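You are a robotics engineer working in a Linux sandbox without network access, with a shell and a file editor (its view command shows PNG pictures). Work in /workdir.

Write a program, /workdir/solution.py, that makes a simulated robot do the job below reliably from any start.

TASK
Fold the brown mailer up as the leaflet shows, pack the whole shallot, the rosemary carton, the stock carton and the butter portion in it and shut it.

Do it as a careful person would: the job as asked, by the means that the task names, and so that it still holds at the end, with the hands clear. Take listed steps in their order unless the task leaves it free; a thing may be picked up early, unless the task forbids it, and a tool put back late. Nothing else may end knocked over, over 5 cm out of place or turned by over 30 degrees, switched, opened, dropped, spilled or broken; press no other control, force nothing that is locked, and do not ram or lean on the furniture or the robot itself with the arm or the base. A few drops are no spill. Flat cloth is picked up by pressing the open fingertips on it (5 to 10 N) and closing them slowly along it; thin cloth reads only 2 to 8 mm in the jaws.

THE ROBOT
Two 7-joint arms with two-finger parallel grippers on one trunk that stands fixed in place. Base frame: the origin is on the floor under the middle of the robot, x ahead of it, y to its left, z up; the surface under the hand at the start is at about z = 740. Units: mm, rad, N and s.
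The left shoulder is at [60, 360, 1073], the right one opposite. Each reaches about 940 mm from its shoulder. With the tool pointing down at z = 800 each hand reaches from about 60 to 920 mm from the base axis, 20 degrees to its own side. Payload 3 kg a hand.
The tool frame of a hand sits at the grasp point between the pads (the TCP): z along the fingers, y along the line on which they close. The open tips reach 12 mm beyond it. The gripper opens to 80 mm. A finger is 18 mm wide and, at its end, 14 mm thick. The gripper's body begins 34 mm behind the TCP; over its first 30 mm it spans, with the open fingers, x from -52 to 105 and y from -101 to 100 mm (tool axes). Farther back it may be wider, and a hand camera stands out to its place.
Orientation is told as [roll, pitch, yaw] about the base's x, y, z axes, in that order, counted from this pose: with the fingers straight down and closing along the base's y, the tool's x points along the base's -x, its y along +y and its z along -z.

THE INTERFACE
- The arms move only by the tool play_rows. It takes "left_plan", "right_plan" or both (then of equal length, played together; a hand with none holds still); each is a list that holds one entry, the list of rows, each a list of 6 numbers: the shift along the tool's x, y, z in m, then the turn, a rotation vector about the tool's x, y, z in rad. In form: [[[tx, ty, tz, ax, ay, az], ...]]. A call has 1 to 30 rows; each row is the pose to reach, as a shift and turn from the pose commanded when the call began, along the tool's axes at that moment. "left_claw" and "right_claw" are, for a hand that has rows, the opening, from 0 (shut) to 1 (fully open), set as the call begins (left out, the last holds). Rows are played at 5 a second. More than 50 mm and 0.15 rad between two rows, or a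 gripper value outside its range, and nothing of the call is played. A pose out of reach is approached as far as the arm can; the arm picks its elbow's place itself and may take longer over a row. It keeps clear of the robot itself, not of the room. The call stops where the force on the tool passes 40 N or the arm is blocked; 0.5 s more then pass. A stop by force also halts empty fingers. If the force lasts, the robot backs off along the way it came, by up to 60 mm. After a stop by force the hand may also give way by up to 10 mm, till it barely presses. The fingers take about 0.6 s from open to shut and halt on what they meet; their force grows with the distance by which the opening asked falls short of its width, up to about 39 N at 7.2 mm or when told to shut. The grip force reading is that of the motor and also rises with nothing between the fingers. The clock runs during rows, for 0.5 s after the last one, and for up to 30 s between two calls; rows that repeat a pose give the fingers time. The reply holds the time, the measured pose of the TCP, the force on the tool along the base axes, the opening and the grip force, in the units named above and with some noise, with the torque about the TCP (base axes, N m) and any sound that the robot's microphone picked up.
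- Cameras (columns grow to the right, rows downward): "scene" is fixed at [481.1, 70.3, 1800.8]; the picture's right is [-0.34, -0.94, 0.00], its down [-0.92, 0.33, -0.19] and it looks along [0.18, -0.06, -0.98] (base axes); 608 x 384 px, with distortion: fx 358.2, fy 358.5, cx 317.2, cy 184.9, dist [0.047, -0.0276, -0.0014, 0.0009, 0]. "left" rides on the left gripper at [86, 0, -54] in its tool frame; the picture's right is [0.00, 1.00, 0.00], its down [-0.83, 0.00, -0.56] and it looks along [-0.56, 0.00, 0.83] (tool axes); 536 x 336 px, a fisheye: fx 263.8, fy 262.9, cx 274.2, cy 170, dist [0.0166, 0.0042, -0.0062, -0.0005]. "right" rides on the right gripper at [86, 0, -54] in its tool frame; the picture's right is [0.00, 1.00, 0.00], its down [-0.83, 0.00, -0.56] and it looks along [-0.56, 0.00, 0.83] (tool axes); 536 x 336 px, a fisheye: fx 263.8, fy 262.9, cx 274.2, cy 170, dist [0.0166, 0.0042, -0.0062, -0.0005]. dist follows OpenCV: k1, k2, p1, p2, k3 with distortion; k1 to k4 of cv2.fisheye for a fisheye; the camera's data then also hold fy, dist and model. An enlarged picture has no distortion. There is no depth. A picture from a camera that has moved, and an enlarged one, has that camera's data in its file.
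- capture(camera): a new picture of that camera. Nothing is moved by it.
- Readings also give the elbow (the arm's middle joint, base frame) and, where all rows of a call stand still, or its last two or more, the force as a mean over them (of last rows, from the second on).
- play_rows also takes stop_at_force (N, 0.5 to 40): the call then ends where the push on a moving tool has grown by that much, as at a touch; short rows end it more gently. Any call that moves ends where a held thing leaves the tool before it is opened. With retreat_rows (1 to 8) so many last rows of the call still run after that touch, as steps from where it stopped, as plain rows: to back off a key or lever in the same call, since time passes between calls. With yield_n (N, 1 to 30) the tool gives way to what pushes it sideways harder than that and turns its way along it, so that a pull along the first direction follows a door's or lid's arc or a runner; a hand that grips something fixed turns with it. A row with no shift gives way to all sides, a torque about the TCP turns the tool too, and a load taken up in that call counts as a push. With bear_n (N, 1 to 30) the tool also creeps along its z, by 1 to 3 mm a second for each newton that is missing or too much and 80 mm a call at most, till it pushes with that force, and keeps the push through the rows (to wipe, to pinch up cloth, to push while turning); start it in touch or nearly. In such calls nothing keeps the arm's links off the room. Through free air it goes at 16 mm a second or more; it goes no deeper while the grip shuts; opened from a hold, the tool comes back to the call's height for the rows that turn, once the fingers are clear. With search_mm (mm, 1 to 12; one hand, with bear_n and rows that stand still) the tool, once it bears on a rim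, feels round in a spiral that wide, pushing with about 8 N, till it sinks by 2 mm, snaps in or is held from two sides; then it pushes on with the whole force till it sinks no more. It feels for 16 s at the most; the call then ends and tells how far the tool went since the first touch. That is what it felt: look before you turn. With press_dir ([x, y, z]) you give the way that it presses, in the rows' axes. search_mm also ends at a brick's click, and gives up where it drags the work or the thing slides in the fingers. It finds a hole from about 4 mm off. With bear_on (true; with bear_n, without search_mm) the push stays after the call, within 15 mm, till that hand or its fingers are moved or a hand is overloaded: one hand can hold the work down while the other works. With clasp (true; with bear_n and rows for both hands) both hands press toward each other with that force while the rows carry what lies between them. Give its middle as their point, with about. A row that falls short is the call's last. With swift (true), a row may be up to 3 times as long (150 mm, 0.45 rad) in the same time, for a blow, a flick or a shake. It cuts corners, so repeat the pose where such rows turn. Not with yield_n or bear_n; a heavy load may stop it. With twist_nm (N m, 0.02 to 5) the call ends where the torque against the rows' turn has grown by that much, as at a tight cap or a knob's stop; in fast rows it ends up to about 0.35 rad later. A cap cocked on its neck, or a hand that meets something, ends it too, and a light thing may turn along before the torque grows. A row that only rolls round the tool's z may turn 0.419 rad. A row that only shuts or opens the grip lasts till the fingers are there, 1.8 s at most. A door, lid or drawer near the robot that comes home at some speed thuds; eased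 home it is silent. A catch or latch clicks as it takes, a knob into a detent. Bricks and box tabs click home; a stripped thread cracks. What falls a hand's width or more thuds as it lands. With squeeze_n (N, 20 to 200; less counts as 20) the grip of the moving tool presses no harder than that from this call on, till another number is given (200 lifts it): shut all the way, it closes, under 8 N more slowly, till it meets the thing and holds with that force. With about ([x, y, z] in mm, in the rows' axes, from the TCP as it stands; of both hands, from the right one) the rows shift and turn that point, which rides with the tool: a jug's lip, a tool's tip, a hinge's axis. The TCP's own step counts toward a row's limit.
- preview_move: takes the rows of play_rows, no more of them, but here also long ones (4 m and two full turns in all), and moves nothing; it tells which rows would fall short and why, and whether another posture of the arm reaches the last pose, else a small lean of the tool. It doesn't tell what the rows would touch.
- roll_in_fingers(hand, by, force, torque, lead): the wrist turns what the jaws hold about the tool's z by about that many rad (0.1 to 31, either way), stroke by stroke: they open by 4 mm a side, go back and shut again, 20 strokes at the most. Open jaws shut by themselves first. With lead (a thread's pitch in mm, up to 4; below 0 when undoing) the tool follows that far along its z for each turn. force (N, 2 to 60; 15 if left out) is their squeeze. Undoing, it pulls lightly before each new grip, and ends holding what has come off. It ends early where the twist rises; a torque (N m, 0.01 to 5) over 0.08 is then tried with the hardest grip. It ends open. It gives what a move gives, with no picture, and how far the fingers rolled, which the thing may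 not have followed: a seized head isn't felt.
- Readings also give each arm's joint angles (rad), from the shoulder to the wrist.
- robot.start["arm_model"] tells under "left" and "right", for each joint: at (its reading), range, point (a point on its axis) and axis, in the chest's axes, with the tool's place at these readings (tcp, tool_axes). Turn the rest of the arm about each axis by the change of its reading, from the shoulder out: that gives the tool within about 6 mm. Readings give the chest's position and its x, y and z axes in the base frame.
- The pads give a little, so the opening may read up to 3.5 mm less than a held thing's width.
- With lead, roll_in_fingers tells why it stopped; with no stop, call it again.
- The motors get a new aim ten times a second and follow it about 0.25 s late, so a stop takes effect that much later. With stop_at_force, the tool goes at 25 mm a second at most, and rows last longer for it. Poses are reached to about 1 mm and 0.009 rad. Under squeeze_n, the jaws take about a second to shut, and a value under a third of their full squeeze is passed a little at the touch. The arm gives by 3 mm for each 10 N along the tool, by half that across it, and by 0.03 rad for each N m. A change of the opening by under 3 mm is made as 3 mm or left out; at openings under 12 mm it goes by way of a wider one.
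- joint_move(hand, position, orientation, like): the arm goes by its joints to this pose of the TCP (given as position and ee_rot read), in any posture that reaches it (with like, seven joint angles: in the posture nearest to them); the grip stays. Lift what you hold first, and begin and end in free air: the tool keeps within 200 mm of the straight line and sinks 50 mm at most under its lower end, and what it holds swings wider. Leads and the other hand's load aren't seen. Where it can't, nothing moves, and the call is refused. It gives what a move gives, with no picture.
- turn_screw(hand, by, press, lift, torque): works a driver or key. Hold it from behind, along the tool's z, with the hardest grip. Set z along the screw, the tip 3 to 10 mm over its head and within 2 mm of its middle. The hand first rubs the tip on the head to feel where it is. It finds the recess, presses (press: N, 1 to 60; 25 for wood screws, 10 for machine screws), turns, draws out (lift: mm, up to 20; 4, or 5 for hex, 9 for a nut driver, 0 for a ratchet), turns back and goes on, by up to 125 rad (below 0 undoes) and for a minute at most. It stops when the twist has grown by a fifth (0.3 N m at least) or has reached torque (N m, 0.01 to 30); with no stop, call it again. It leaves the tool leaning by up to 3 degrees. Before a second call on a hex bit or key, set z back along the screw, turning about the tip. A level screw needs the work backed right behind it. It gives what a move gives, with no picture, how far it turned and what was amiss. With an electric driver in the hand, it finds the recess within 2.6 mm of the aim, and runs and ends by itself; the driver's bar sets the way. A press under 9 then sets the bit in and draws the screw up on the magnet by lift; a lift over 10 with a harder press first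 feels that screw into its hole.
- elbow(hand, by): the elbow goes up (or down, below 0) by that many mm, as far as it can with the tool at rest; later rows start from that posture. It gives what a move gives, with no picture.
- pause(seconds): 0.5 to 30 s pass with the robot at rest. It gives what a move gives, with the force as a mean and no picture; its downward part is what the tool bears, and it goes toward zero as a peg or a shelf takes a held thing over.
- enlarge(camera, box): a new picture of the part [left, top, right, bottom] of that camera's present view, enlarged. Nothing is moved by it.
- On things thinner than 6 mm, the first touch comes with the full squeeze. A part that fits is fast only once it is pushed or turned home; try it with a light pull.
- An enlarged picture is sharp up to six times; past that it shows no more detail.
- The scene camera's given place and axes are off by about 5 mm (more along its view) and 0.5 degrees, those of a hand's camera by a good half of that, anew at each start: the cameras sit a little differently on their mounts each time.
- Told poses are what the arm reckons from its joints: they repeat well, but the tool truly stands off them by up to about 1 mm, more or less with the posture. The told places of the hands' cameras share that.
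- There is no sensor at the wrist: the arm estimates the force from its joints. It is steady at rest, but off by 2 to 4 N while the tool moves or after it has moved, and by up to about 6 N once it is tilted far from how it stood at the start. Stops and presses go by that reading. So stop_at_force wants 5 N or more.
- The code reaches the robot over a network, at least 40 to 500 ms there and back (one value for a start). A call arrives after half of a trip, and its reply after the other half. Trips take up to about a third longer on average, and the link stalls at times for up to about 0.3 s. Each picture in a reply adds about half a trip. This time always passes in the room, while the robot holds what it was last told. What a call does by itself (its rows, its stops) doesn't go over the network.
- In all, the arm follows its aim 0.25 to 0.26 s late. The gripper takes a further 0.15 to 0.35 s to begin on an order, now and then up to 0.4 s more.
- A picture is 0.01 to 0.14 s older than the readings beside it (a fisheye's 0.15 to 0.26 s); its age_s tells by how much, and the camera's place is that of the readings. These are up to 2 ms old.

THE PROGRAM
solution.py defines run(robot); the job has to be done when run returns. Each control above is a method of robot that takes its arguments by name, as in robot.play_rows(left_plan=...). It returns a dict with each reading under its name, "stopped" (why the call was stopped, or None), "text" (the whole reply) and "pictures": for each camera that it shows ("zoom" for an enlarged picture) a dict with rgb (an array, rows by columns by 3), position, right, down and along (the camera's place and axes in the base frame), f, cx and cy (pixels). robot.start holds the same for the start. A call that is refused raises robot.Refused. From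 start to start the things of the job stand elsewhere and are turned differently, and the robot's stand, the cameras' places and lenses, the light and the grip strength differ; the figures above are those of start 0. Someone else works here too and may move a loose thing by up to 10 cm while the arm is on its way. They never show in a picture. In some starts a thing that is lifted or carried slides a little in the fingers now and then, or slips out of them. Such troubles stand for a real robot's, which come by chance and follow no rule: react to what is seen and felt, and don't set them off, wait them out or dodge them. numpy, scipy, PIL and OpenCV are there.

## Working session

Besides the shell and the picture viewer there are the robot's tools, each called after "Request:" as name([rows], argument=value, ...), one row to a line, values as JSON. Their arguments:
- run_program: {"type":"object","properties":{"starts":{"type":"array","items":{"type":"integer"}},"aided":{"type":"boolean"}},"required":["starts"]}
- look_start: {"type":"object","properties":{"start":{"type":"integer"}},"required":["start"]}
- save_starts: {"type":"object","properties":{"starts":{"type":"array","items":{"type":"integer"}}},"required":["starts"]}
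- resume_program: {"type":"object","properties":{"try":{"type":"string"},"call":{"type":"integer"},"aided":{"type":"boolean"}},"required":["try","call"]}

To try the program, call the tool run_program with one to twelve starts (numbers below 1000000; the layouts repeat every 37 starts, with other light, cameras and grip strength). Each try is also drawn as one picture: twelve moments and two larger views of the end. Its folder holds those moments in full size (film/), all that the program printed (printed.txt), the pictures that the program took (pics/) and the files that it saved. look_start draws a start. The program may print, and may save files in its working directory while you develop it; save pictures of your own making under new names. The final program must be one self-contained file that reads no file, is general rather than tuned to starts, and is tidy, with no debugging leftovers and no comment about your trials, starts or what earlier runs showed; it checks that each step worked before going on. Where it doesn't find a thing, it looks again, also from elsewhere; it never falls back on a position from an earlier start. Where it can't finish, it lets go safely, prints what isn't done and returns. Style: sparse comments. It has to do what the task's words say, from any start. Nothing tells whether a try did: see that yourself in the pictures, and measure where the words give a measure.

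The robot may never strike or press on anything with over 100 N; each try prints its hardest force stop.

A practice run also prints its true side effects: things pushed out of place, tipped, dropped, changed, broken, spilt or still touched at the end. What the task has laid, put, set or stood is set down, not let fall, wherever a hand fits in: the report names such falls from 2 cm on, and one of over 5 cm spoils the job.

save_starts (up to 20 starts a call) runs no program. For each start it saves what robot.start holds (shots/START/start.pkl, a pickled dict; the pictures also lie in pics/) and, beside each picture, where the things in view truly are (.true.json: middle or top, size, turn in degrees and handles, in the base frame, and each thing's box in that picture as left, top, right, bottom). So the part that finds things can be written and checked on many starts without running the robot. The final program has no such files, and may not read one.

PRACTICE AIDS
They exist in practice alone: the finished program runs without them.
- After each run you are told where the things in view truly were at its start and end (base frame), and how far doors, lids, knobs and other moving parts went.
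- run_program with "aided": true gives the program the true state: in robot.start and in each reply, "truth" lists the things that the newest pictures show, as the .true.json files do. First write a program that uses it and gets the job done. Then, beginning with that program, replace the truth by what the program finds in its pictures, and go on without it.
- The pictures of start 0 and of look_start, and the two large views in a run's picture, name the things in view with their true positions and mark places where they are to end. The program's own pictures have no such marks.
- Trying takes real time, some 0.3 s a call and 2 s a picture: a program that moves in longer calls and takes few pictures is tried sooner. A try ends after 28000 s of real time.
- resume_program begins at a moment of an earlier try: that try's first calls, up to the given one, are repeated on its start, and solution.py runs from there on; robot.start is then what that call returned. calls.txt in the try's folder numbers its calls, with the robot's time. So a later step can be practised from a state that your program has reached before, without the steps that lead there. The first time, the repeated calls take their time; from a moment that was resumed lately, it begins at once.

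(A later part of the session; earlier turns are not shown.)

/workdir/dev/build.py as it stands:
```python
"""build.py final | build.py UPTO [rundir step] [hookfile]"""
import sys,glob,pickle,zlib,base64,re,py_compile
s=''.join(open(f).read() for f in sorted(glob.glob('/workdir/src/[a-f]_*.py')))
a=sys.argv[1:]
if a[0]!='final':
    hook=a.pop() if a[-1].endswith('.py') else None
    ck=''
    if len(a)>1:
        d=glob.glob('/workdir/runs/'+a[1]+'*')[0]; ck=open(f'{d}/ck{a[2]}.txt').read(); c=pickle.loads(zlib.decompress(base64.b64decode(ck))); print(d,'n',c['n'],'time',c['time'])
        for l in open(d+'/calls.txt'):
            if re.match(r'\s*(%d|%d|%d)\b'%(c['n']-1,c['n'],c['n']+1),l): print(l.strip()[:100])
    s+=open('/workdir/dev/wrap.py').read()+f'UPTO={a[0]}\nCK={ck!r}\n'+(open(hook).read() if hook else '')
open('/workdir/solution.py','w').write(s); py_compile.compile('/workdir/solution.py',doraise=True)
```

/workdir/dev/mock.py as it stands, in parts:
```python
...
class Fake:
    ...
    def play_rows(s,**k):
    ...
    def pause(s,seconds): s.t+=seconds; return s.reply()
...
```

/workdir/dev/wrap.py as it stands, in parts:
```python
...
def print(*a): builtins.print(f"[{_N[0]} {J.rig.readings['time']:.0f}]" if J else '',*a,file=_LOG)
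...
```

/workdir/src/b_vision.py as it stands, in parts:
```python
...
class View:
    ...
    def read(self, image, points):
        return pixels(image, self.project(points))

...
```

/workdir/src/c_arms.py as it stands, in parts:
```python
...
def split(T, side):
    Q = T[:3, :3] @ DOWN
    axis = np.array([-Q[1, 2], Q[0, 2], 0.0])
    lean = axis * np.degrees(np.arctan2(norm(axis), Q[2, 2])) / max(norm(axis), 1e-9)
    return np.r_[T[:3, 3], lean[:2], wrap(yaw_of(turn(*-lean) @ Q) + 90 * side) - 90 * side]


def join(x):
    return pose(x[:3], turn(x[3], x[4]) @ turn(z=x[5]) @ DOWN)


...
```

```bash
cd /workdir; cat dev/wrap.py; cat dev/tv.py; python3 - <<'E'
from PIL import Image
d='runs/098_start113/pics/'
names=['353_left','354_right','360_left','361_right','373_left','374_right','458_left','459_right','460_zoom']
W,H=536,336
im=Image.new('RGB',(W*3,H*3))
for i,n in enumerate(names):
    p=Image.open(d+n+'.png').convert('RGB'); p.thumbnail((W,H)); im.paste(p,((i%3)*W,(i//3)*H))
im.save('/tmp/m.png')
E
```

```text
# ---- development wrapper
import builtins, json, pickle, zlib, base64, time as _time, traceback, sys
_LOG=open('log.txt','w',buffering=1); _TR=open('trace.jsonl','w',buffering=1)
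J=None; _N=[0]; _T0=_time.time()
def print(*a): builtins.print(f"[{_N[0]} {J.rig.readings['time']:.0f}]" if J else '',*a,file=_LOG)
SHORT={'front wall':'front','back wall':'back','lid':'lid','tuck flap':'flap'}
for _s,_n in ((-1,'left'),(1,'right')):
    SHORT.update({f'{_n} front ear':('front ear',_s),f'{_n} back ear':('back ear',_s),f'{_n} outer wall':('outer',_s),f'{_n} wall top':('top',_s),f'{_n} inner wall':('inner',_s),f'{_n} lid wing':('wing',_s)})
TN={'butter':'butter portion','rosemary':'rosemary carton','stock':'stock carton','shallot':'whole shallot'}
def _short(k): return k if isinstance(k,str) else 'LR'[k[1]>0]+''.join(w[0] for w in k[0].split())
def _truth(): return {t['name']:t for t in J.rig.readings.get('truth',[])}
def _tframe():
    t=_truth()
    if 'brown mailer' not in t: return None
    m=t['brown mailer']; c=np.array(m['centre'],float); a=m['yaw']
    loc={'left outer wall':(-108.2,0),'right outer wall':(108.2,0),'front wall':(0,-69),'back wall':(0,69)}
    for k,l in (('left inner wall',(-178,0)),('right inner wall',(178,0)),('lid',(0,132.2)),('tuck flap',(0,266.6))):
        if 'brown mailer '+k in t and abs(t['brown mailer '+k]['pivot'][2]-741.6)<1.5: loc[k]=l
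    A=[(0,0)];B=[c[:2]]
    for k,l in loc.items():
        if 'brown mailer '+k in t: A.append(l); B.append(t['brown mailer '+k]['pivot'][:2])
    A=np.array(A,float);B=np.array(B,float)
    if len(A)>2:
        a0=A-A.mean(0); b0=B-B.mean(0); a=np.degrees(np.arctan2((a0[:,0]*b0[:,1]-a0[:,1]*b0[:,0]).sum(),(a0*b0).sum()))
        c[:2]=B.mean(0)-turn(z=a)[:2,:2]@A.mean(0)
    return on_table(c[0],c[1],a)
def _tang(): t=_truth(); return {v:t['brown mailer '+k]['now'] for k,v in SHORT.items() if 'brown mailer '+k in t}
def _state():
    b=J.box
    if not b: return ''
    M=_tframe(); A=_tang(); s='(%.0f %.0f %.0f)'%(b['x'],b['y'],b['yaw'])
    if M is not None: d=inv(M)@J.M; s+=' err(%.1f %.1f %.1f)'%(d[0,3],d[1,3],yaw_of(d))
    return s+' '+' '.join(f"{_short(k)}={b.get(k,0):.0f}"+(f"/{A[k]:.0f}" if k in A else '') for k in PANELS if b.get(k) or abs(A.get(k,0))>2)
def _where():
    f=sys._getframe(); L=[]
    while f:
        if isinstance(f.f_locals.get('self'),Job) and f.f_code.co_name not in ('work','both','attempt','<lambda>','<listcomp>','view'): L.append(f'{f.f_code.co_name}:{f.f_lineno}')
        f=f.f_back
    return '<'.join(L[:3])
def _notes(r): return ' / '.join(l for l in r['text'].split('\n') if not l.startswith(('left_','right_','time','chest')) and 'joints allow' not in l)
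_call=Rig.call
def call(self,control,**k):
    r=_call(self,control,**k); _N[0]+=1
    if J:
        R=self.readings; t=_truth(); M=_tframe()
        _TR.write(json.dumps(dict({k:v for k,v in R.items() if k.startswith(('left_','right_','time'))},n=_N[0],c=control,at=_where(),note=_notes(r),
            box={str(k):v for k,v in (J.box or {}).items()},err={n:c.error.tolist() for n,c in J.cameras.items()},
            tm=None if M is None else [M[0,3],M[1,3],yaw_of(M),t['brown mailer']['centre'][2]],ta={_short(k):v for k,v in _tang().items()},
            ti={n:t[k]['centre']+[t[k]['yaw'],t[k].get('tilt')] for n,k in TN.items() if k in t}),default=float)+'\n')
        if control not in('capture','enlarge') and (r['stopped'] or 'heard' in r['text'] or 'out of reach' in r['text']) and 'as much as was asked' not in r['text']: print('  !',_where(),_notes(r)[:150])
    return r
Rig.call=call
_fit=fit; _last=[None]
def fit(*a,**k): r=_fit(*a,**k); _last[0]=r; return r
_observe=Job.observe
def observe(self,*a,**k):
    try: r=_observe(self,*a,**k)
    finally: L=_last[0]; print('  obs',_where().replace('observe:','').split('<',1)[-1],'sh%.2f n%d sp%.1f'%(L[2],L[3],max(L[1]['x'],L[1]['y'],3*L[1]['yaw'])),_state())
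    return r
Job.observe=observe
_find=find_item
def find_item(name,views,*a,**k):
    r0=_find(name,views,*a,**k); t=_truth().get(TN[name]); r=r0 if r0['score'] else None
    e='' if not(r and t) else 'err(%.1f %.1f %.0f)'%(r['x']-t['centre'][0],r['y']-t['centre'][1],wrap(r['yaw']-t['yaw'],180))
    if J.planner or not r or (t and np.hypot(r['x']-t['centre'][0],r['y']-t['centre'][1])>3): print('  item',name,r and '(%.0f %.0f %.0f) w%d sc%.2f'%(r['x'],r['y'],r['yaw'],r['size'][1],r['score']),e)
    return r0
_inhand=Job.in_hand
def in_hand(self,hand,*a):
    r=_inhand(self,hand,*a); t=_truth().get(TN[hand.holds]); T=hand.at()
    print('  inhand',hand.holds,np.round(r,1),t and np.round((T[:2,3]-t['centre'][:2])@T[:2,0],1)); return r
Job.in_hand=in_hand
def _tloc(n):
    t=_truth().get(TN[n]); return t and (moved(inv(J.M),t['centre']).round().astype(int).tolist(),round(wrap(t['yaw']-J.box['yaw']-90,180)),t.get('tilt'))
_cover=Job.cover
def cover(self,view,n,z,w,f):
    c=_cover(self,view,n,z,w,f)
    if w==98: print('  inside',n,len(c) and f"{4*len(c)/np.prod(GOODS[n][:2]):.2f} {np.percentile(c,(0,100),0).T.round().astype(int).tolist()}",_tloc(n))
    return c
Job.cover=cover
_locate=Job.locate
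def locate(self,hand,n):
    r=_locate(self,hand,n); print('  locate',n,r and (r[0],r[1].mean(0).round(),near_part(r[1]).round()),'true',_tloc(n)); return r
Job.locate=locate
def _save(k):
    d={a:v for a,v in J.__dict__.items() if a not in('rig','hands','scene','planner','lead','room','cameras')}
    d=dict(job=d,lead=J.lead.name,room=J.room.__dict__,cams={n:c.__dict__ for n,c in J.cameras.items()},hands={h.name:(h.aim,h.holds,h.adrift) for h in J.hands},k=k,n=_N[0],
           start={a:v for a,v in J.rig.robot.start.items() if a in('arm_model','chest position','chest axes')},time=J.rig.readings['time'])
    open(f'ck{k}.txt','w').write(base64.b64encode(zlib.compress(pickle.dumps(d))).decode())
def run(robot):
    global J
    ck=CK and pickle.loads(zlib.decompress(base64.b64decode(CK)))
    if ck:
        for a,v in ck['start'].items(): robot.start.setdefault(a,v)
    J=job=Job(robot); k0=0
    try:
        if ck:
            job.__dict__.update(ck['job']); job.locked=ck['job'].get('locked',[s for s in(-1,1) if job.angle(('outer',s))>80]); job.lead=getattr(job.rig,ck['lead']); job.room=Room.__new__(Room); job.room.__dict__.update(ck['room']); job.planner=Planner(job.hands,job.room)
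            for n in job.items: job.items[n]['name']=n
            for n,c in ck['cams'].items(): job.cameras[n].__dict__.update(c)
            for h in job.hands: h.aim,h.holds,h.adrift=ck['hands'][h.name]
            k0=ck['k']; _N[0]=ck['n']; job.scene=job.view('scene')
        hook(job)
        for k,(name,step) in enumerate(job.steps()):
            if k<k0: continue
            if k>UPTO: return
            t=_time.process_time(); print(f'== {k} {name}')
            if not job.try_to(job.attempt,step): print('NOT DONE',name); return
            _save(k+1); print(f'   ok cpu{_time.process_time()-t:.0f} real{_time.time()-_T0:.0f}',_state())
        job.withdraw(); print('DONE',_state())
    except Exception: print(traceback.format_exc())
def hook(job): pass
"""tv.py run start a b hand(l/r/b) [angle keys,...]"""
import sys,json,glob,numpy as np
r,st,a,b,h=sys.argv[1:6]; keys=sys.argv[6].split(',') if len(sys.argv)>6 else []
for l in open(glob.glob(f'/workdir/runs/{r}*_start{st}/trace.jsonl')[0]):
    d=json.loads(l)
    if not int(a)<=d['n']<=int(b) or d['c'] in('capture','enlarge'): continue
    B=d['box']; x,y,w=(d['tm'] or [B['x'],B['y'],B['yaw']])[:3]; c,s=np.cos(np.radians(w)),np.sin(np.radians(w)); R=np.array([[c,s,0],[-s,c,0],[0,0,1]])
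    o=[]
    for H in {'l':['left'],'r':['right'],'b':['left','right']}[h]:
        p=R@(np.array(d[H+'_position'])-[x,y,740]); F=R@d[H+'_wrist_force']; o.append('(%.1f %.1f %.1f) F(%.0f %.0f %.0f) w%.1f'%(*p,*F,d[H+'_grip_width']))
    print(d['n'],'%.0f'%d['time'],d['c'][0]+d['c'][1],d['at'].split('<')[0].split(':')[-1],*o,*[f"{k}={d['ta'][k]:.0f}" for k in keys if k in d['ta']],*(['z%.0f'%d['tm'][3]] if d['tm'] and abs(d['tm'][3]-741.5)>1 else []),'click' if 'click' in d['note'] else '','STOP' if 'stopped' in d['note'] else '')
```

View /tmp/m.png

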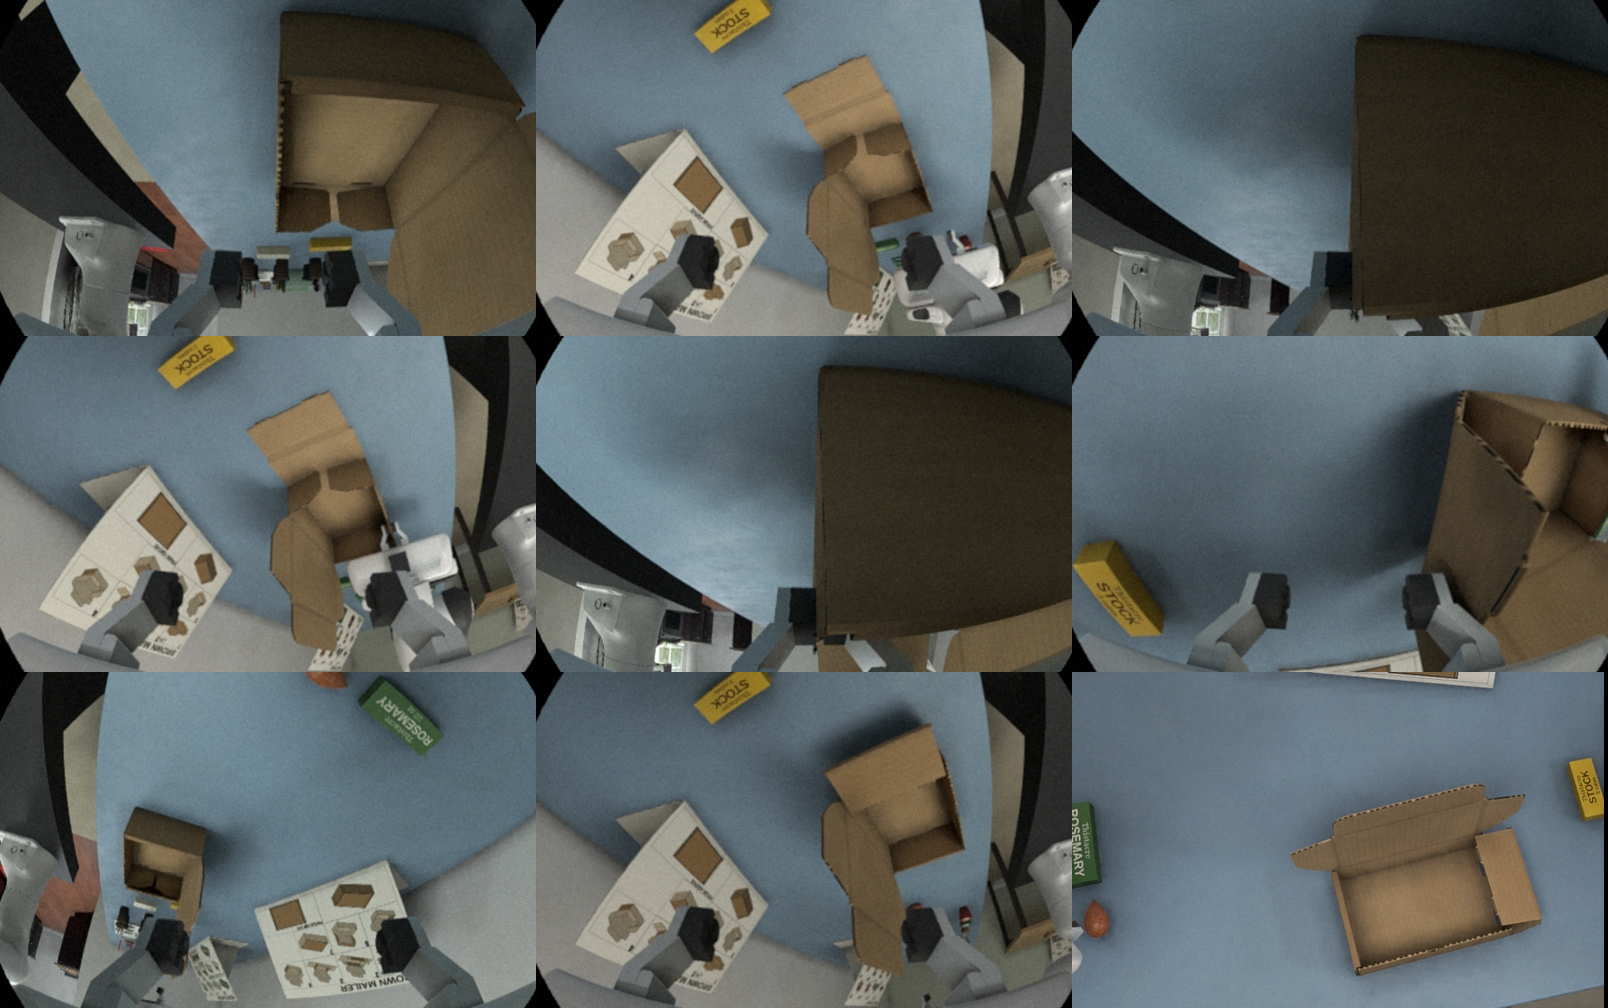

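```bash
cd /workdir; cat > dev/locks.py <<'E'
import sys,json,glob,numpy as np
for pat in sys.argv[1:]:
  for d in sorted(glob.glob(pat)):
    try: T=[json.loads(l) for l in open(d+'/trace.jsonl')]
    except Exception: continue
    groups=[];cur=[]
    for r in T:
        if 'lock_side' in r['at']: cur.append(r)
        elif cur: groups.append(cur);cur=[]
    if cur: groups.append(cur)
    out=[]
    for g in groups:
        h='left' if abs(g[0]['left_grip_width']-36)<6 else 'right'
        s=''
        for r in g:
            if r['c']=='pause': s+='P'
            s+='c'*r['note'].count('click')
        out.append(f"{h[0]} n{len(g)} {s} [{g[0]['n']}-{g[-1]['n']}]")
    print(d[5:],' | '.join(out))
E
python3 dev/locks.py 'runs/08[6-9]_*' 'runs/09[0-17]_*'; python3 dev/build.py 8
```

```text
086_start15 
086_start25 
086_start27 
086_start28 
086_start29 
086_start4 
087_start19 r n18 ccP [252-269] | l n20 ccP [306-325]
087_start21 l n17 ccP [256-272] | r n19 ccP [310-328]
087_start22 r n16 ccP [277-292] | l n19 ccP [330-348]
087_start24 r n15 ccP [251-265] | l n15 ccP [302-316]
088_start1 l n19 ccP [293-311] | r n19 ccP [349-367]
088_start26 r n19 ccP [266-284] | l n20 ccP [323-342]
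088_start3 
088_start33 l n18 ccP [271-288] | r n19 Pcc [325-343]
088_start34 r n19 ccP [269-287] | l n19 ccP [326-344]
088_start36 r n17 ccP [254-270] | l n19 ccP [307-325]
089_start3 r n17 ccP [265-281] | l n17 ccP [319-335]
089_start41 r n20 ccP [270-289] | l n16 ccP [356-371]
089_start56 r n18 ccP [263-280] | l n19 ccP [317-335]
089_start59 r n15 ccP [288-302] | l n15 ccP [368-382]
089_start67 r n18 ccP [264-281] | l n19 ccP [320-338]
089_start68 r n18 ccP [285-302] | l n19 ccP [340-358]
090_start37 r n16 ccP [255-270] | l n17 ccP [308-324]
090_start39 l n18 ccP [291-308] | r n18 ccP [346-363]
090_start42 r n15 ccP [280-294] | l n15 ccP [331-345]
090_start43 r n20 ccP [262-281] | l n19 Pcc [319-337]
090_start44 r n17 ccP [266-282] | l n20 ccP [321-340]
090_start45 r n18 ccP [272-289] | l n19 ccP [327-345]
090_start46 l n17 ccP [249-265] | r n17 ccP [303-319]
090_start48 l n15 ccP [289-303] | r n15 ccP [341-355]
091_start49 l n17 ccP [275-291] | r n17 ccP [329-345]
091_start50 l n19 ccP [272-290] | r n17 ccP [328-344]
091_start52 r n15 ccP [290-304] | l n15 ccP [342-356]
091_start53 l n19 ccP [263-281] | r n19 ccP [320-338]
091_start54 r n17 ccP [265-281] | l n15 ccP [318-332]
091_start55 r n15 ccP [255-269] | l n15 ccP [306-320]
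091_start57 l n15 ccP [248-262] | r n15 ccP [299-313]
091_start60 l n15 ccP [292-306] | r n15 ccP [343-357]
097_start62 r n15 ccP [423-437] | l n15 ccP [476-490]
097_start64 r n19 ccP [273-291] | l n17 ccP [329-345]
097_start65 r n20 ccP [264-283] | l n34 PccP [321-354]
097_start66 r n15 ccP [257-271] | l n19 ccP [309-327]
097_start69 r n15 ccP [256-270] | l n38 PPcc [307-344]
097_start72 r n20 ccP [279-298] | l n20 ccP [335-354]
097_start75 l n15 ccP [287-301] | r n15 ccP [339-353]
097_start77 r n18 ccP [270-287] | l n18 ccP [324-341]
```

Request:
run_program(starts=[113], aided=true)

```text
start 113: the program ran to its end; ended at 776 s after 351 calls; force stops 0; side effects: kit box front is still touched; picture: runs/099_start113/film.png
truly, at the start (base frame, mm): brown mailer middle [454.0, -10.0, 742.0], turned -111.0 degrees; whole shallot middle [430.0, 252.0, 755.0], turned -5.0 degrees; brown mailer inside top [458.0, -12.0, 743.0], turned -111.0 degrees; rosemary carton middle [629.0, 366.0, 751.0], turned 141.0 degrees; stock carton middle [574.0, -332.0, 751.0], turned -78.0 degrees; butter portion middle [371.0, -479.0, 751.0], turned 121.0 degrees; brown mailer right lid wing middle [598.0, -196.0, 742.0], turned to 0.0 degrees (shut 90.0, open 0.0); brown mailer right back ear middle [497.0, -173.0, 742.0], turned to -0.0 degrees (shut 90.0, open 0.0); brown mailer left inner wall middle [531.0, 184.0, 742.0], turned to -0.0 degrees (shut 90.0, open 0.0); brown mailer left wall top middle [518.0, 152.0, 742.0], turned to -0.0 degrees (shut 90.0, open 0.0); brown mailer left outer wall middle [505.0, 120.0, 742.0], turned to 0.0 degrees (shut 90.0, open 0.0); brown mailer lid middle [640.0, -83.0, 742.0], turned to -0.0 degrees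 (shut 90.0, open 0.0); brown mailer left back ear middle [596.0, 80.0, 742.0], turned to -0.0 degrees (shut 90.0, open 0.0); brown mailer tuck flap middle [729.0, -118.0, 742.0], turned to 0.0 degrees (shut 90.0, open 0.0); brown mailer right inner wall middle [378.0, -205.0, 742.0], turned to -0.0 degrees (shut 90.0, open 0.0); brown mailer right wall top middle [391.0, -173.0, 742.0], turned to -0.0 degrees (shut 90.0, open 0.0)
truly, at the end (base frame, mm): brown mailer middle [499.0, 7.0, 742.0], turned -88.0 degrees; whole shallot middle [505.0, 364.0, 755.0], turned -5.0 degrees; brown mailer inside top [503.0, 7.0, 743.0], turned -88.0 degrees; rosemary carton middle [621.0, 376.0, 751.0], turned 180.0 degrees; stock carton middle [548.0, -364.0, 751.0], turned 0.0 degrees; butter portion middle [439.0, -437.0, 751.0], turned -180.0 degrees; brown mailer front wall middle [430.0, 4.0, 773.0], turned to 89.7 degrees (shut 90.0, open 0.0); brown mailer left front ear middle [457.0, 111.0, 772.0], turned to 89.6 degrees (shut 90.0, open 0.0); brown mailer left inner wall middle [495.0, 108.0, 775.0], turned to 99.0 degrees (shut 90.0, open 0.0); brown mailer left wall top middle [495.0, 112.0, 805.0], turned to 80.2 degrees (shut 90.0, open 0.0); brown mailer left outer wall middle [495.0, 115.0, 773.0], turned to 89.6 degrees (shut 90.0, open 0.0); brown mailer left back ear middle [534.0, 113.0, 772.0], turned to 89.6 degrees (shut 90.0, open 0.0); brown mailer back wall middle [568.0, 9.0, 773.0], turned to 89.1 degrees (shut 90.0, open 0.0); brown mailer right front ear middle [464.0, -100.0, 772.0], turned to 89.6 degrees (shut 90.0, open 0.0); brown mailer right inner wall middle [502.0, -95.0, 775.0], turned to 99.6 degrees (shut 90.0, open 0.0); brown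 mailer right wall top middle [502.0, -98.0, 805.0], turned to 79.7 degrees (shut 90.0, open 0.0)
truly, parts that move: brown mailer right lid wing turns from 90 (shut) to 0 (open) degrees: 0 at the start, 0 to 0.1 on the way, 0.1 at the end; brown mailer right back ear turns from 90 (shut) to 0 (open) degrees: -0 at the start, -0 to 140 on the way, 89.6 at the end; brown mailer left inner wall turns from 90 (shut) to 0 (open) degrees: -0 at the start, -0 to 116.2 on the way, 99 at the end; brown mailer left wall top turns from 90 (shut) to 0 (open) degrees: -0 at the start, -0.1 to 98.5 on the way, 80.2 at the end; brown mailer left outer wall turns from 90 (shut) to 0 (open) degrees: 0 at the start, -1.1 to 91.6 on the way, 89.6 at the end; brown mailer lid turns from 90 (shut) to 0 (open) degrees: -0 at the start, -0.6 to 2.2 on the way, -0.5 at the end; brown mailer left back ear turns from 90 (shut) to 0 (open) degrees: -0 at the start, -0 to 137.5 on the way, 89.6 at the end; brown mailer tuck flap turns from 90 (shut) to 0 (open) degrees: 0 at the start, -0.1 to 0 on the way, -0 at the end
```

```bash
cd /workdir; python3 dev/tv.py 099 113 320 351 r Ro,Rt,Ri,front,back,Rfe,Rbe; grep obs runs/099_start113/log.txt | tail -5; echo; python3 dev/tv.py 097 69 303 346 l Lo,Lt,Li,front,back,Lfe,Lbe;  grep obs runs/097_start69/log.txt | grep -E "^\[(29|30)"; echo; python3 dev/tv.py 097 65 318 356 l Lo,Lt,Li,front,back,Lfe,Lbe; grep obs runs/097_start65/log.txt | grep -E "^\[(30|31)"
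```

```text
320 706 pl 1852 (277.0 -5.1 21.0) F(3 0 -0) w47.5 Ro=1 Rt=-0 Ri=-0 front=90 back=88 z763  
321 708 pl 1853 (267.5 -6.6 30.0) F(5 1 2) w47.2 Ro=4 Rt=14 Ri=13 front=88 back=88 z743  
322 710 pl 1833 (267.2 -6.0 30.2) F(6 2 2) w47.2 Ro=3 Rt=14 Ri=14 front=88 back=88  
323 717 pl 1835 (135.6 -5.8 118.5) F(-0 1 3) w47.9 Ro=76 Rt=36 Ri=12 front=87 Rfe=88  
324 720 pl 1835 (101.3 -6.6 106.7) F(0 1 3) w47.9 Ro=90 Rt=44 Ri=15 front=87 Rfe=90 Rbe=90  
325 722 pl 1836 (100.9 -6.3 106.8) F(0 1 3) w47.9 Ro=90 Rt=44 Ri=15 front=90 Rfe=90 Rbe=90  
326 724 pl 1837 (212.0 -7.7 83.6) F(-2 0 1) w47.9 Ro=48 Rt=22 Ri=5 front=90 Rfe=87 Rbe=85  
329 730 pl 1804 (98.9 -5.3 107.2) F(1 1 2) w47.9 Ro=90 Rt=46 Ri=14 front=90 Rfe=90 Rbe=90  
330 736 pl 1810 (88.1 -5.2 72.5) F(-2 1 5) w47.9 Ro=90 Rt=85 Ri=14 front=90 Rfe=90 Rbe=90  
331 742 pl 1810 (96.0 -5.1 53.4) F(-5 1 4) w48.5 Ro=89 Rt=99 Ri=30 front=90 Rfe=90 Rbe=90  
332 744 pl 1869 (99.9 -4.3 46.7) F(-4 2 6) w36.6 Ro=89 Rt=98 Ri=49 front=90 Rfe=90 Rbe=90  
333 745 pl 1869 (99.4 -4.5 43.3) F(-4 -1 5) w25.7 Ro=89 Rt=98 Ri=58 front=90 Rfe=90 Rbe=90  
334 747 pl 1869 (99.9 -4.4 42.1) F(0 -2 10) w20.5 Ro=90 Rt=96 Ri=65 front=90 Rfe=90 Rbe=90  
335 750 pl 1869 (97.6 -4.6 39.9) F(5 1 4) w24.8 Ro=90 Rt=97 Ri=62 front=90 Rfe=90 Rbe=90  
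336 752 pl 1869 (99.9 -4.3 40.9) F(4 1 4) w19.8 Ro=90 Rt=82 Ri=84 front=90 Rfe=90 Rbe=90  
337 753 pl 1869 (104.8 -4.3 42.1) F(8 -1 8) w10.2 Ro=90 Rt=70 Ri=110 front=90 Rfe=90 Rbe=90  
338 755 pl 1869 (105.0 -4.5 42.5) F(2 1 9) w8.9 Ro=90 Rt=63 Ri=117 front=90 Rfe=90 Rbe=90  
339 756 pl 1884 (103.0 -5.8 39.4) F(-3 0 1) w14.9 Ro=89 Rt=73 Ri=99 front=90 Rfe=90 Rbe=90  
340 758 pl 1869 (103.1 -5.7 39.3) F(-4 -2 5) w14.9 Ro=89 Rt=73 Ri=99 front=90 Rfe=90 Rbe=90  
341 760 pl 1886 (105.3 -5.2 39.2) F(0 -3 6) w9.2 Ro=90 Rt=71 Ri=110 front=90 Rfe=90 Rbe=90  
342 762 pl 1869 (105.2 -5.1 39.0) F(1 -6 16) w9.2 Ro=90 Rt=72 Ri=108 front=90 Rfe=90 Rbe=90  
343 763 pl 1869 (105.2 -5.1 38.6) F(1 -7 17) w9.2 Ro=90 Rt=76 Ri=104 front=90 Rfe=90 Rbe=90  
344 765 pl 1869 (105.1 -5.0 38.1) F(2 -6 20) w9.2 Ro=90 Rt=80 Ri=101 front=90 Rfe=90 Rbe=90 click 
345 768 pa 1891 (105.1 -5.6 37.9) F(2 -5 20) w9.2 Ro=90 Rt=80 Ri=101 front=90 Rfe=90 Rbe=90  
346 769 pl 1869 (105.1 -5.6 37.9) F(0 -2 8) w9.2 Ro=90 Rt=80 Ri=101 front=90 Rfe=90 Rbe=90  
347 771 pl 1902 (105.3 -5.7 38.1) F(-3 -1 2) w28.4 Ro=90 Rt=80 Ri=100 front=90 Rfe=90 Rbe=90  
348 772 pl 1869 (103.9 -6.5 132.7) F(-1 0 1) w28.4 Ro=90 Rt=80 Ri=100 front=90 Rfe=90  
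349 775 pl 1234 (325.4 -41.2 280.1) F(-2 -1 0) w79.5 Rt=80 Ri=100 front=90 back=89 Rfe=90  
[301 676]   obs fold_side:1816 sh0.98 n466 sp0.4 (496 5 -89) err(0.4 -0.1 0.2) front=90 back=89 Lfe=90/90 Lbe=90 Lo=90/90 Lt=81/80 Li=99/99 Rfe=87/80 Rbe=81
[309 688]   obs confirm:1328<pinch:1648 sh0.98 n402 sp0.3 (496 7 -89) err(-0.9 -0.3 0.2) front=90/88 back=89/88 Lfe=90/90 Lbe=90/90 Lo=90/90 Lt=81/80 Li=99/99 Rfe=85 Rbe=82
[316 697]   obs confirm:1328<hold:1759 sh0.96 n236 sp0.4 (498 7 -89) err(-0.9 0.6 -0.2) front=90/90 back=89/88 Lfe=90/90 Lbe=90/90 Lo=90/90 Lt=81/80 Li=99/99 Rfe=84/80 Rbe=82
[328 724]   obs raise_side:1838<fold_side:1796 sh1.00 n144 sp0.5 (499 9 -88) err(-1.2 0.7 -0.3) front=90/90 back=89 Lfe=90/90 Lbe=90 Lo=90/90 Lt=81/80 Li=99/99 Rfe=85/87 Rbe=78/85 Ro=47/48 Rt=19/22 Ri=0/5
[351 775]   obs fold_side:1816 sh0.95 n239 sp0.5 (500 8 -88) err(-1.3 0.7 -0.2) front=90/90 back=89/89 Lfe=90/90 Lbe=90/90 Lo=90/90 Lt=81/80 Li=99/99 Rfe=90/90 Rbe=90 Ro=90 Rt=81/80 Ri=99/100

304 696 pl 1805 (-99.4 -5.5 106.9) F(-2 1 2) w47.3 Lo=90 Lt=22 Li=40 front=90 Lfe=90 Lbe=90  
305 702 pl 1811 (-89.4 -5.2 72.3) F(2 0 2) w47.6 Lo=90 Lt=38 Li=68 front=90 Lfe=90 Lbe=90  
306 707 pl 1811 (-97.4 -5.7 53.1) F(3 2 2) w47.6 Lo=85 Lt=37 Li=98 front=90 Lfe=89 Lbe=89  
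307 710 pl 1870 (-100.5 -5.6 45.6) F(4 1 0) w36.4 Lo=88 Lt=32 Li=118 front=90 Lfe=90 Lbe=90  
308 711 pl 1870 (-101.1 -5.4 42.4) F(3 1 1) w26.5 Lo=90 Lt=33 Li=127 front=90 Lfe=90 Lbe=90  
309 713 pl 1870 (-100.2 -5.3 40.5) F(1 1 3) w18.7 Lo=90 Lt=34 Li=130 front=90 Lfe=90 Lbe=90  
310 715 pl 1870 (-98.7 -5.0 39.3) F(-3 1 0) w23.1 Lo=90 Lt=32 Li=131 front=90 Lfe=90 Lbe=90  
311 716 pl 1870 (-100.8 -5.0 39.6) F(-1 1 2) w18.4 Lo=90 Lt=39 Li=129 front=90 Lfe=90 Lbe=90  
312 718 pl 1870 (-103.7 -5.0 39.7) F(-4 1 2) w12.2 Lo=90 Lt=52 Li=125 front=90 Lfe=90 Lbe=90  
313 721 pl 1870 (-105.0 -5.0 40.2) F(-0 2 3) w8.8 Lo=90 Lt=58 Li=122 front=90 Lfe=90 Lbe=90  
314 722 pl 1885 (-104.0 -5.7 39.4) F(3 1 1) w14.3 Lo=90 Lt=51 Li=123 front=90 Lfe=90 Lbe=90  
315 723 pl 1870 (-103.8 -5.5 38.0) F(3 2 2) w14.3 Lo=90 Lt=51 Li=123 front=90 Lfe=90 Lbe=90  
316 725 pl 1887 (-104.8 -5.7 37.0) F(-1 2 0) w9.9 Lo=90 Lt=56 Li=122 front=90 Lfe=90 Lbe=90  
317 727 pl 1870 (-104.9 -5.5 36.4) F(-4 -1 9) w9.2 Lo=90 Lt=59 Li=120 front=90 Lfe=90 Lbe=90  
318 729 pl 1870 (-104.9 -5.2 35.0) F(-4 -0 9) w9.2 Lo=90 Lt=60 Li=120 front=90 Lfe=90 Lbe=90  
319 730 pl 1870 (-104.9 -5.1 34.9) F(-4 1 12) w9.2 Lo=90 Lt=60 Li=119 front=90 Lfe=90 Lbe=90  
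320 732 pl 1870 (-104.9 -5.1 34.9) F(-5 0 14) w9.2 Lo=90 Lt=60 Li=119 front=90 Lfe=90 Lbe=90  
321 733 pl 1870 (-104.9 -5.0 34.8) F(-6 -1 19) w9.2 Lo=90 Lt=61 Li=119 front=90 Lfe=90 Lbe=90  
322 735 pl 1870 (-104.8 -5.5 34.7) F(-6 -2 22) w9.2 Lo=90 Lt=61 Li=118 front=90 Lfe=90 Lbe=90  
323 737 pl 1870 (-104.8 -5.2 34.2) F(-7 -3 26) w9.5 Lo=90 Lt=65 Li=114 front=90 Lfe=90 Lbe=90  
324 745 pa 1892 (-104.8 -5.5 34.1) F(-6 -2 24) w9.2 Lo=90 Lt=67 Li=113 front=90 Lfe=90 Lbe=90  
325 747 pl 1870 (-105.0 -5.1 34.6) F(-1 5 0) w9.2 Lo=90 Lt=65 Li=115 front=90 Lfe=90 Lbe=90  
326 749 pl 1870 (-98.4 -5.6 39.1) F(-2 1 -0) w23.1 Lo=90 Lt=53 Li=111 front=90 Lfe=90 Lbe=90  
327 751 pl 1870 (-103.1 -5.5 39.8) F(3 0 0) w15.6 Lo=90 Lt=56 Li=118 front=90 Lfe=90 Lbe=90  STOP
328 753 pl 1870 (-104.7 -4.9 40.1) F(-1 2 0) w10.2 Lo=90 Lt=58 Li=121 front=90 Lfe=90 Lbe=90  
329 755 pl 1870 (-104.8 -5.1 40.0) F(2 1 2) w8.8 Lo=90 Lt=59 Li=120 front=90 Lfe=90 Lbe=90  
330 756 pl 1885 (-105.0 -5.3 38.8) F(3 -0 1) w14.3 Lo=90 Lt=58 Li=118 front=90 Lfe=90 Lbe=90  
331 757 pl 1870 (-105.0 -5.1 36.9) F(3 -0 1) w14.3 Lo=90 Lt=58 Li=119 front=90 Lfe=90 Lbe=90  
332 759 pl 1887 (-105.0 -5.0 36.5) F(4 0 1) w8.8 Lo=90 Lt=59 Li=120 front=90 Lfe=90 Lbe=90  
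333 761 pl 1870 (-105.2 -5.3 36.4) F(1 -3 11) w8.8 Lo=90 Lt=60 Li=120 front=90 Lfe=90 Lbe=90  
334 763 pl 1870 (-105.1 -5.2 36.3) F(0 -4 14) w8.8 Lo=90 Lt=60 Li=119 front=90 Lfe=90 Lbe=90  
335 764 pl 1870 (-105.0 -5.3 36.2) F(-1 -5 16) w8.8 Lo=90 Lt=61 Li=119 front=90 Lfe=90 Lbe=90  
336 766 pl 1870 (-104.8 -4.9 34.5) F(2 -4 15) w9.2 Lo=90 Lt=62 Li=118 front=90 Lfe=90 Lbe=90  
337 767 pl 1870 (-104.8 -4.8 34.3) F(1 -5 20) w9.2 Lo=90 Lt=64 Li=116 front=90 Lfe=90 Lbe=90  
338 769 pl 1870 (-104.8 -5.2 34.1) F(0 -6 22) w9.2 Lo=90 Lt=66 Li=114 front=90 Lfe=90 Lbe=90  
339 771 pl 1870 (-105.3 -5.2 34.1) F(0 -7 24) w9.2 Lo=90 Lt=68 Li=112 front=90 Lfe=90 Lbe=90  
340 772 pl 1870 (-105.3 -5.1 33.6) F(-0 -8 27) w9.2 Lo=90 Lt=72 Li=108 front=90 Lfe=90 Lbe=90  
341 781 pa 1892 (-104.8 -4.3 32.8) F(-1 -4 25) w9.5 Lo=90 Lt=81 Li=99 front=90 Lfe=90 Lbe=90 click 
342 783 pl 1870 (-105.1 -4.4 34.3) F(4 1 1) w9.5 Lo=90 Lt=82 Li=99 front=90 Lfe=90 Lbe=90  
343 784 pl 1903 (-106.7 -6.1 35.2) F(2 1 1) w28.6 Lo=90 Lt=80 Li=99 front=90 Lfe=90 Lbe=90  
344 786 pl 1870 (-106.2 -6.5 131.4) F(2 -0 -1) w28.6 Lo=90 Lt=80 Li=99 front=90 Lfe=90  
345 789 jo 1235 (-327.6 -15.5 279.6) F(1 -0 -0) w28.6 Lt=80 Li=99 front=90 back=89 Lfe=90  
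346 791 pl 1235 (-327.6 -15.4 279.6) F(1 -0 0) w79.9 Lt=80 Li=99 front=90 back=89 Lfe=90  
[291 662]   obs confirm:1329<hold:1760 sh1.00 n236 sp0.3 (482 -4 -90) err(-0.0 -0.3 0.2) front=90/90 back=89/88 Lfe=83/76 Lbe=81/78 Rfe=90/90 Rbe=90 Ro=90/90 Rt=81/81 Ri=99/98
[303 690]   obs raise_side:1839<fold_side:1797 sh0.99 n149 sp0.5 (481 -7 -90) err(-0.0 -0.4 0.1) front=90/90 back=89 Lfe=83/87 Lbe=81/85 Lo=48/47 Lt=25/8 Li=0/21 Rfe=90/90 Rbe=90 Ro=90/90 Rt=81/81 Ri=99/98

318 677 pl 1805 (-99.0 -7.5 106.8) F(-3 -0 2) w47.9 Lo=90 Lt=46 Li=14 front=90 Lfe=90 Lbe=90  
319 684 pl 1811 (-87.9 -7.2 72.7) F(1 1 5) w47.9 Lo=90 Lt=85 Li=15 front=90 Lfe=90 Lbe=90  
320 689 pl 1811 (-95.7 -7.0 53.5) F(2 0 4) w48.2 Lo=89 Lt=98 Li=30 front=90 Lfe=90 Lbe=90  
321 691 pl 1870 (-100.2 -7.3 46.4) F(3 -1 5) w36.3 Lo=89 Lt=98 Li=50 front=90 Lfe=90 Lbe=90  
322 692 pl 1870 (-100.2 -7.2 42.8) F(2 0 4) w26.7 Lo=89 Lt=98 Li=59 front=90 Lfe=90 Lbe=90  
323 694 pl 1870 (-99.8 -6.9 42.4) F(-2 -2 10) w20.5 Lo=89 Lt=95 Li=67 front=90 Lfe=90 Lbe=90  
324 697 pl 1870 (-97.8 -6.7 39.9) F(-4 0 4) w23.8 Lo=90 Lt=93 Li=68 front=90 Lfe=90 Lbe=90  
325 699 pl 1870 (-100.5 -6.9 40.9) F(-5 1 4) w18.5 Lo=90 Lt=77 Li=92 front=90 Lfe=90 Lbe=90  
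326 701 pl 1870 (-104.6 -7.1 41.6) F(-8 -1 7) w10.2 Lo=90 Lt=69 Li=111 front=90 Lfe=90 Lbe=90  
327 702 pl 1870 (-104.9 -7.1 42.0) F(-3 1 8) w8.9 Lo=90 Lt=62 Li=118 front=90 Lfe=90 Lbe=90  
328 705 pl 1885 (-104.2 -7.4 42.0) F(2 0 2) w13.9 Lo=90 Lt=71 Li=104 front=90 Lfe=90 Lbe=90  
329 706 pl 1870 (-103.6 -7.3 37.7) F(0 2 4) w13.9 Lo=90 Lt=71 Li=104 front=90 Lfe=90 Lbe=90  
330 707 pl 1887 (-104.8 -7.9 37.2) F(-4 2 4) w8.9 Lo=90 Lt=71 Li=110 front=90 Lfe=90 Lbe=90  
331 709 pl 1870 (-104.7 -7.9 37.2) F(-6 -1 14) w8.9 Lo=90 Lt=70 Li=110 front=90 Lfe=90 Lbe=90  
332 710 pl 1870 (-104.6 -7.7 37.2) F(-7 -3 19) w8.9 Lo=90 Lt=70 Li=110 front=90 Lfe=90 Lbe=90  
333 712 pl 1870 (-104.6 -7.7 37.1) F(-8 -4 22) w8.9 Lo=90 Lt=71 Li=109 front=90 Lfe=90 Lbe=90  
334 713 pl 1870 (-104.5 -7.6 37.1) F(-9 -5 27) w9.2 Lo=90 Lt=71 Li=109 front=90 Lfe=90 Lbe=90  
335 715 pl 1870 (-104.5 -8.3 36.9) F(-9 -6 29) w9.2 Lo=90 Lt=72 Li=108 front=90 Lfe=90 Lbe=90  
336 723 pa 1892 (-104.8 -8.0 36.5) F(-8 -5 27) w9.2 Lo=90 Lt=76 Li=104 front=90 Lfe=90 Lbe=90  
337 724 pl 1870 (-104.9 -8.0 36.5) F(-4 2 8) w9.2 Lo=90 Lt=77 Li=104 front=90 Lfe=90 Lbe=90  
338 726 pl 1870 (-98.8 -8.3 38.7) F(-5 2 0) w22.4 Lo=90 Lt=78 Li=102 front=90 Lfe=90 Lbe=90  
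339 728 pl 1870 (-102.2 -8.9 39.3) F(-6 4 -1) w15.2 Lo=90 Lt=78 Li=102 front=90 Lfe=90 Lbe=90  
340 729 pl 1870 (-104.7 -9.2 40.2) F(-7 2 1) w9.9 Lo=90 Lt=76 Li=104 front=90 Lfe=90 Lbe=90  
341 731 pl 1870 (-104.9 -9.5 40.7) F(-2 0 3) w8.9 Lo=90 Lt=69 Li=111 front=90 Lfe=90 Lbe=90  
342 732 pl 1885 (-103.3 -9.0 39.9) F(2 0 1) w14.2 Lo=90 Lt=72 Li=102 front=90 Lfe=90 Lbe=90  
343 733 pl 1870 (-103.0 -8.6 38.3) F(3 1 3) w14.2 Lo=90 Lt=72 Li=102 front=90 Lfe=90 Lbe=90  
344 735 pl 1887 (-104.6 -8.4 37.8) F(-2 -2 4) w9.2 Lo=90 Lt=71 Li=110 front=90 Lfe=90 Lbe=90  
345 737 pl 1870 (-104.5 -8.4 37.8) F(-4 -3 12) w9.2 Lo=90 Lt=71 Li=109 front=90 Lfe=90 Lbe=90  
346 738 pl 1870 (-104.5 -8.6 37.8) F(-4 -6 17) w9.2 Lo=90 Lt=71 Li=109 front=90 Lfe=90 Lbe=90  
347 740 pl 1870 (-104.5 -8.8 37.8) F(-6 -5 20) w9.2 Lo=90 Lt=71 Li=109 front=90 Lfe=90 Lbe=90  
348 741 pl 1870 (-104.4 -8.7 37.7) F(-7 -6 25) w9.2 Lo=90 Lt=72 Li=108 front=90 Lfe=90 Lbe=90  
349 743 pl 1870 (-104.6 -8.8 37.4) F(-7 -7 27) w9.2 Lo=90 Lt=74 Li=106 front=90 Lfe=90 Lbe=90  
350 744 pl 1870 (-104.8 -9.0 34.7) F(-6 -6 26) w9.2 Lo=90 Lt=80 Li=101 front=90 Lfe=90 Lbe=90 click 
351 747 pa 1892 (-104.8 -8.9 34.7) F(-6 -5 26) w9.2 Lo=90 Lt=80 Li=101 front=90 Lfe=90 Lbe=90  
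352 748 pl 1870 (-104.7 -8.1 34.7) F(-3 1 3) w9.2 Lo=90 Lt=80 Li=101 front=90 Lfe=90 Lbe=90  
353 750 pl 1903 (-103.8 -8.9 34.8) F(-0 1 2) w28.4 Lo=90 Lt=80 Li=100 front=90 Lfe=90 Lbe=90  
354 751 pl 1870 (-103.8 -8.5 132.6) F(0 1 1) w28.4 Lo=90 Lt=80 Li=100 front=90 Lfe=90  
355 754 pl 1235 (-321.1 -15.1 279.6) F(-0 1 1) w79.9 Lt=80 Li=100 front=90 back=89 Lfe=90  
[305 647]   obs confirm:1329<hold:1760 sh0.98 n227 sp0.4 (477 -2 -91) err(0.6 -0.2 -0.1) front=90/90 back=89/88 Lfe=87/82 Lbe=84/80 Rfe=90/90 Rbe=90/90 Ro=90/90 Rt=81/81 Ri=99/98
[317 673]   obs raise_side:1839<fold_side:1797 sh0.94 n150 sp0.6 (475 -3 -91) err(0.7 -1.2 0.5) front=90/90 back=89 Lfe=87/87 Lbe=84/85 Lo=47/47 Lt=27/23 Li=0/5 Rfe=90/90 Rbe=90 Ro=90/90 Rt=81/81 Ri=99/98
```

```bash
cd /workdir; cat > solution.py <<'E'
import numpy as np
def run(robot):
    L=open('log.txt','w',buffering=1)
    def show(r,tag):
        t={x['name'].replace('brown mailer','').strip():x for x in r.get('truth',[])}
        print(tag,r['right_position'],r['right_ee_rot'],'F',r['right_wrist_force'],'w',r['right_grip_width'],'LF',r['left_wrist_force'],{k:v['now'] for k,v in t.items() if 'now' in v and ('right' in k or 'wall' in k)},[l for l in r['text'].split('\n') if 'heard' in l or 'stopped' in l],file=L)
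        return t
    t=show(robot.start,'start')
    r=robot.capture(camera='right'); t=show(r,'cap')
    for k,v in t.items(): print(k,{a:b for a,b in v.items() if a in('centre','yaw','pivot','now','tilt')},file=L)
    robot.capture(camera='left'); robot.capture(camera='right')
    for i in range(8):
        r=robot.play_rows(right_plan=[[[0,0,0.0008,0,0,0]]*4]); show(r,f'push{i}')
        if r['right_wrist_force'][2]>35 or 'click' in r['text']: break
    for i in range(3): show(robot.pause(seconds=6),'pause')
    robot.capture(camera='right')
E
```

```text
(no output)
```

Request:
resume_program(try="098_start113", call=349, aided=true)

```text
start 113: the program crashed; ended at 788 s after 1 calls; force stops 1, the hardest at 40 N; side effects: kit box front is still touched; kit box right side is still touched; kit box right inner is still touched; picture: runs/100_start113/film.png
truly, at the start (base frame, mm): brown mailer middle [454.0, -10.0, 742.0], turned -111.0 degrees; whole shallot middle [430.0, 252.0, 755.0], turned -5.0 degrees; brown mailer inside top [458.0, -12.0, 743.0], turned -111.0 degrees; rosemary carton middle [629.0, 366.0, 751.0], turned 141.0 degrees; stock carton middle [574.0, -332.0, 751.0], turned -78.0 degrees; butter portion middle [371.0, -479.0, 751.0], turned 121.0 degrees; brown mailer right lid wing middle [598.0, -196.0, 742.0], turned to 0.0 degrees (shut 90.0, open 0.0); brown mailer right back ear middle [497.0, -173.0, 742.0], turned to -0.0 degrees (shut 90.0, open 0.0); brown mailer left inner wall middle [531.0, 184.0, 742.0], turned to -0.0 degrees (shut 90.0, open 0.0); brown mailer left wall top middle [518.0, 152.0, 742.0], turned to -0.0 degrees (shut 90.0, open 0.0); brown mailer left outer wall middle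 [505.0, 120.0, 742.0], turned to 0.0 degrees (shut 90.0, open 0.0); brown mailer lid middle [640.0, -83.0, 742.0], turned to -0.0 degrees (shut 90.0, open 0.0); brown mailer left back ear middle [596.0, 80.0, 742.0], turned to -0.0 degrees (shut 90.0, open 0.0); brown mailer tuck flap middle [729.0, -118.0, 742.0], turned to 0.0 degrees (shut 90.0, open 0.0); brown mailer right inner wall middle [378.0, -205.0, 742.0], turned to -0.0 degrees (shut 90.0, open 0.0); brown mailer right wall top middle [391.0, -173.0, 742.0], turned to -0.0 degrees (shut 90.0, open 0.0)
truly, at the end (base frame, mm): brown mailer middle [500.0, 3.0, 741.0], turned -89.0 degrees; whole shallot middle [506.0, 363.0, 755.0], turned 0.0 degrees; brown mailer inside top [504.0, 3.0, 743.0], turned -89.0 degrees; rosemary carton middle [620.0, 376.0, 751.0], turned -180.0 degrees; stock carton middle [549.0, -364.0, 751.0], turned 0.0 degrees; brown mailer right inner wall middle [502.0, -99.0, 777.0], turned to 119.0 degrees (shut 90.0, open 0.0); brown mailer right outer wall middle [502.0, -105.0, 773.0], turned to 90.4 degrees (shut 90.0, open 0.0); brown mailer right wall top middle [502.0, -102.0, 806.0], turned to 60.6 degrees (shut 90.0, open 0.0); brown mailer right front ear middle [464.0, -103.0, 772.0], turned to 90.0 degrees (shut 90.0, open 0.0); brown mailer right back ear middle [541.0, -101.0, 773.0], turned to 90.0 degrees (shut 90.0, open 0.0); brown mailer front wall middle [431.0, 1.0, 773.0], turned to 89.9 degrees (shut 90.0, open 0.0); brown mailer left front ear middle [459.0, 107.0, 772.0], turned to 89.6 degrees (shut 90.0, open 0.0); brown mailer left wall top middle [497.0, 108.0, 805.0], turned to 80.3 degrees (shut 90.0, open 0.0); brown mailer left inner wall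 middle [497.0, 104.0, 775.0], turned to 98.9 degrees (shut 90.0, open 0.0); brown mailer left outer wall middle [497.0, 111.0, 773.0], turned to 89.6 degrees (shut 90.0, open 0.0); brown mailer left back ear middle [536.0, 109.0, 773.0], turned to 89.6 degrees (shut 90.0, open 0.0)
truly, parts that move: brown mailer right lid wing turns from 90 (shut) to 0 (open) degrees: 0 at the start, 0 to 0.1 on the way, 0.1 at the end; brown mailer right back ear turns from 90 (shut) to 0 (open) degrees: -0 at the start, -0 to 139.4 on the way, 90 at the end; brown mailer left inner wall turns from 90 (shut) to 0 (open) degrees: -0 at the start, -0 to 112.5 on the way, 98.9 at the end; brown mailer left wall top turns from 90 (shut) to 0 (open) degrees: -0 at the start, -0 to 98.2 on the way, 80.3 at the end; brown mailer left outer wall turns from 90 (shut) to 0 (open) degrees: 0 at the start, -0.9 to 93.1 on the way, 89.6 at the end; brown mailer lid turns from 90 (shut) to 0 (open) degrees: -0 at the start, -0.6 to 2.4 on the way, 0.5 at the end; brown mailer left back ear turns from 90 (shut) to 0 (open) degrees: -0 at the start, -0 to 137.3 on the way, 89.6 at the end; brown mailer tuck flap turns from 90 (shut) to 0 (open) degrees: 0 at the start, -0.1 to 0 on the way, 0 at the end
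Traceback (most recent call last):
  File "solution.py", line 9, in run
    r=robot.capture(camera='right'); t=show(r,'cap')
                                       ~~~~^^^^^^^^^
  File "solution.py", line 6, in show
    print(tag,r['right_position'],r['right_ee_rot'],'F',r['right_wrist_force'],'w',r['right_grip_width'],'LF',r['left_wrist_force'],{k:v['now'] for k,v in t.items() if 'now' in v and ('right' in k or 'wall' in k)},[l for l in r['text'].split('\n') if 'heard' in l or 'stopped' in l],file=L)
              ~^^^^^^^^^^^^^^^^^^
KeyError: 'right_position'
```

```bash
cd /workdir; cat runs/100*/log.txt; ls runs/100*/pics | tail
```

```text
start [496.7, -102.2, 776.2] [0.002, -0.005, 0.017] F [-5.8, -7.4, 28.7] w 8.9 LF [0.4, 4.3, 19.8] {'right inner wall': 119.0, 'right outer wall': 90.4, 'right wall top': 60.6, 'right front ear': 90.0, 'right back ear': 90.0, 'front wall': 89.9, 'left wall top': 80.3, 'left inner wall': 98.9, 'left outer wall': 89.6} []
397_right.json
397_right.png
```

```bash
cd /workdir; python3 - <<'E'
s=open('solution.py').read()
s=s.replace("    def show(r,tag):\n","    R={}\n    def show(r,tag):\n        R.update(r); r=R\n")
open('solution.py','w').write(s)
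E
```

```text
(no output)
```

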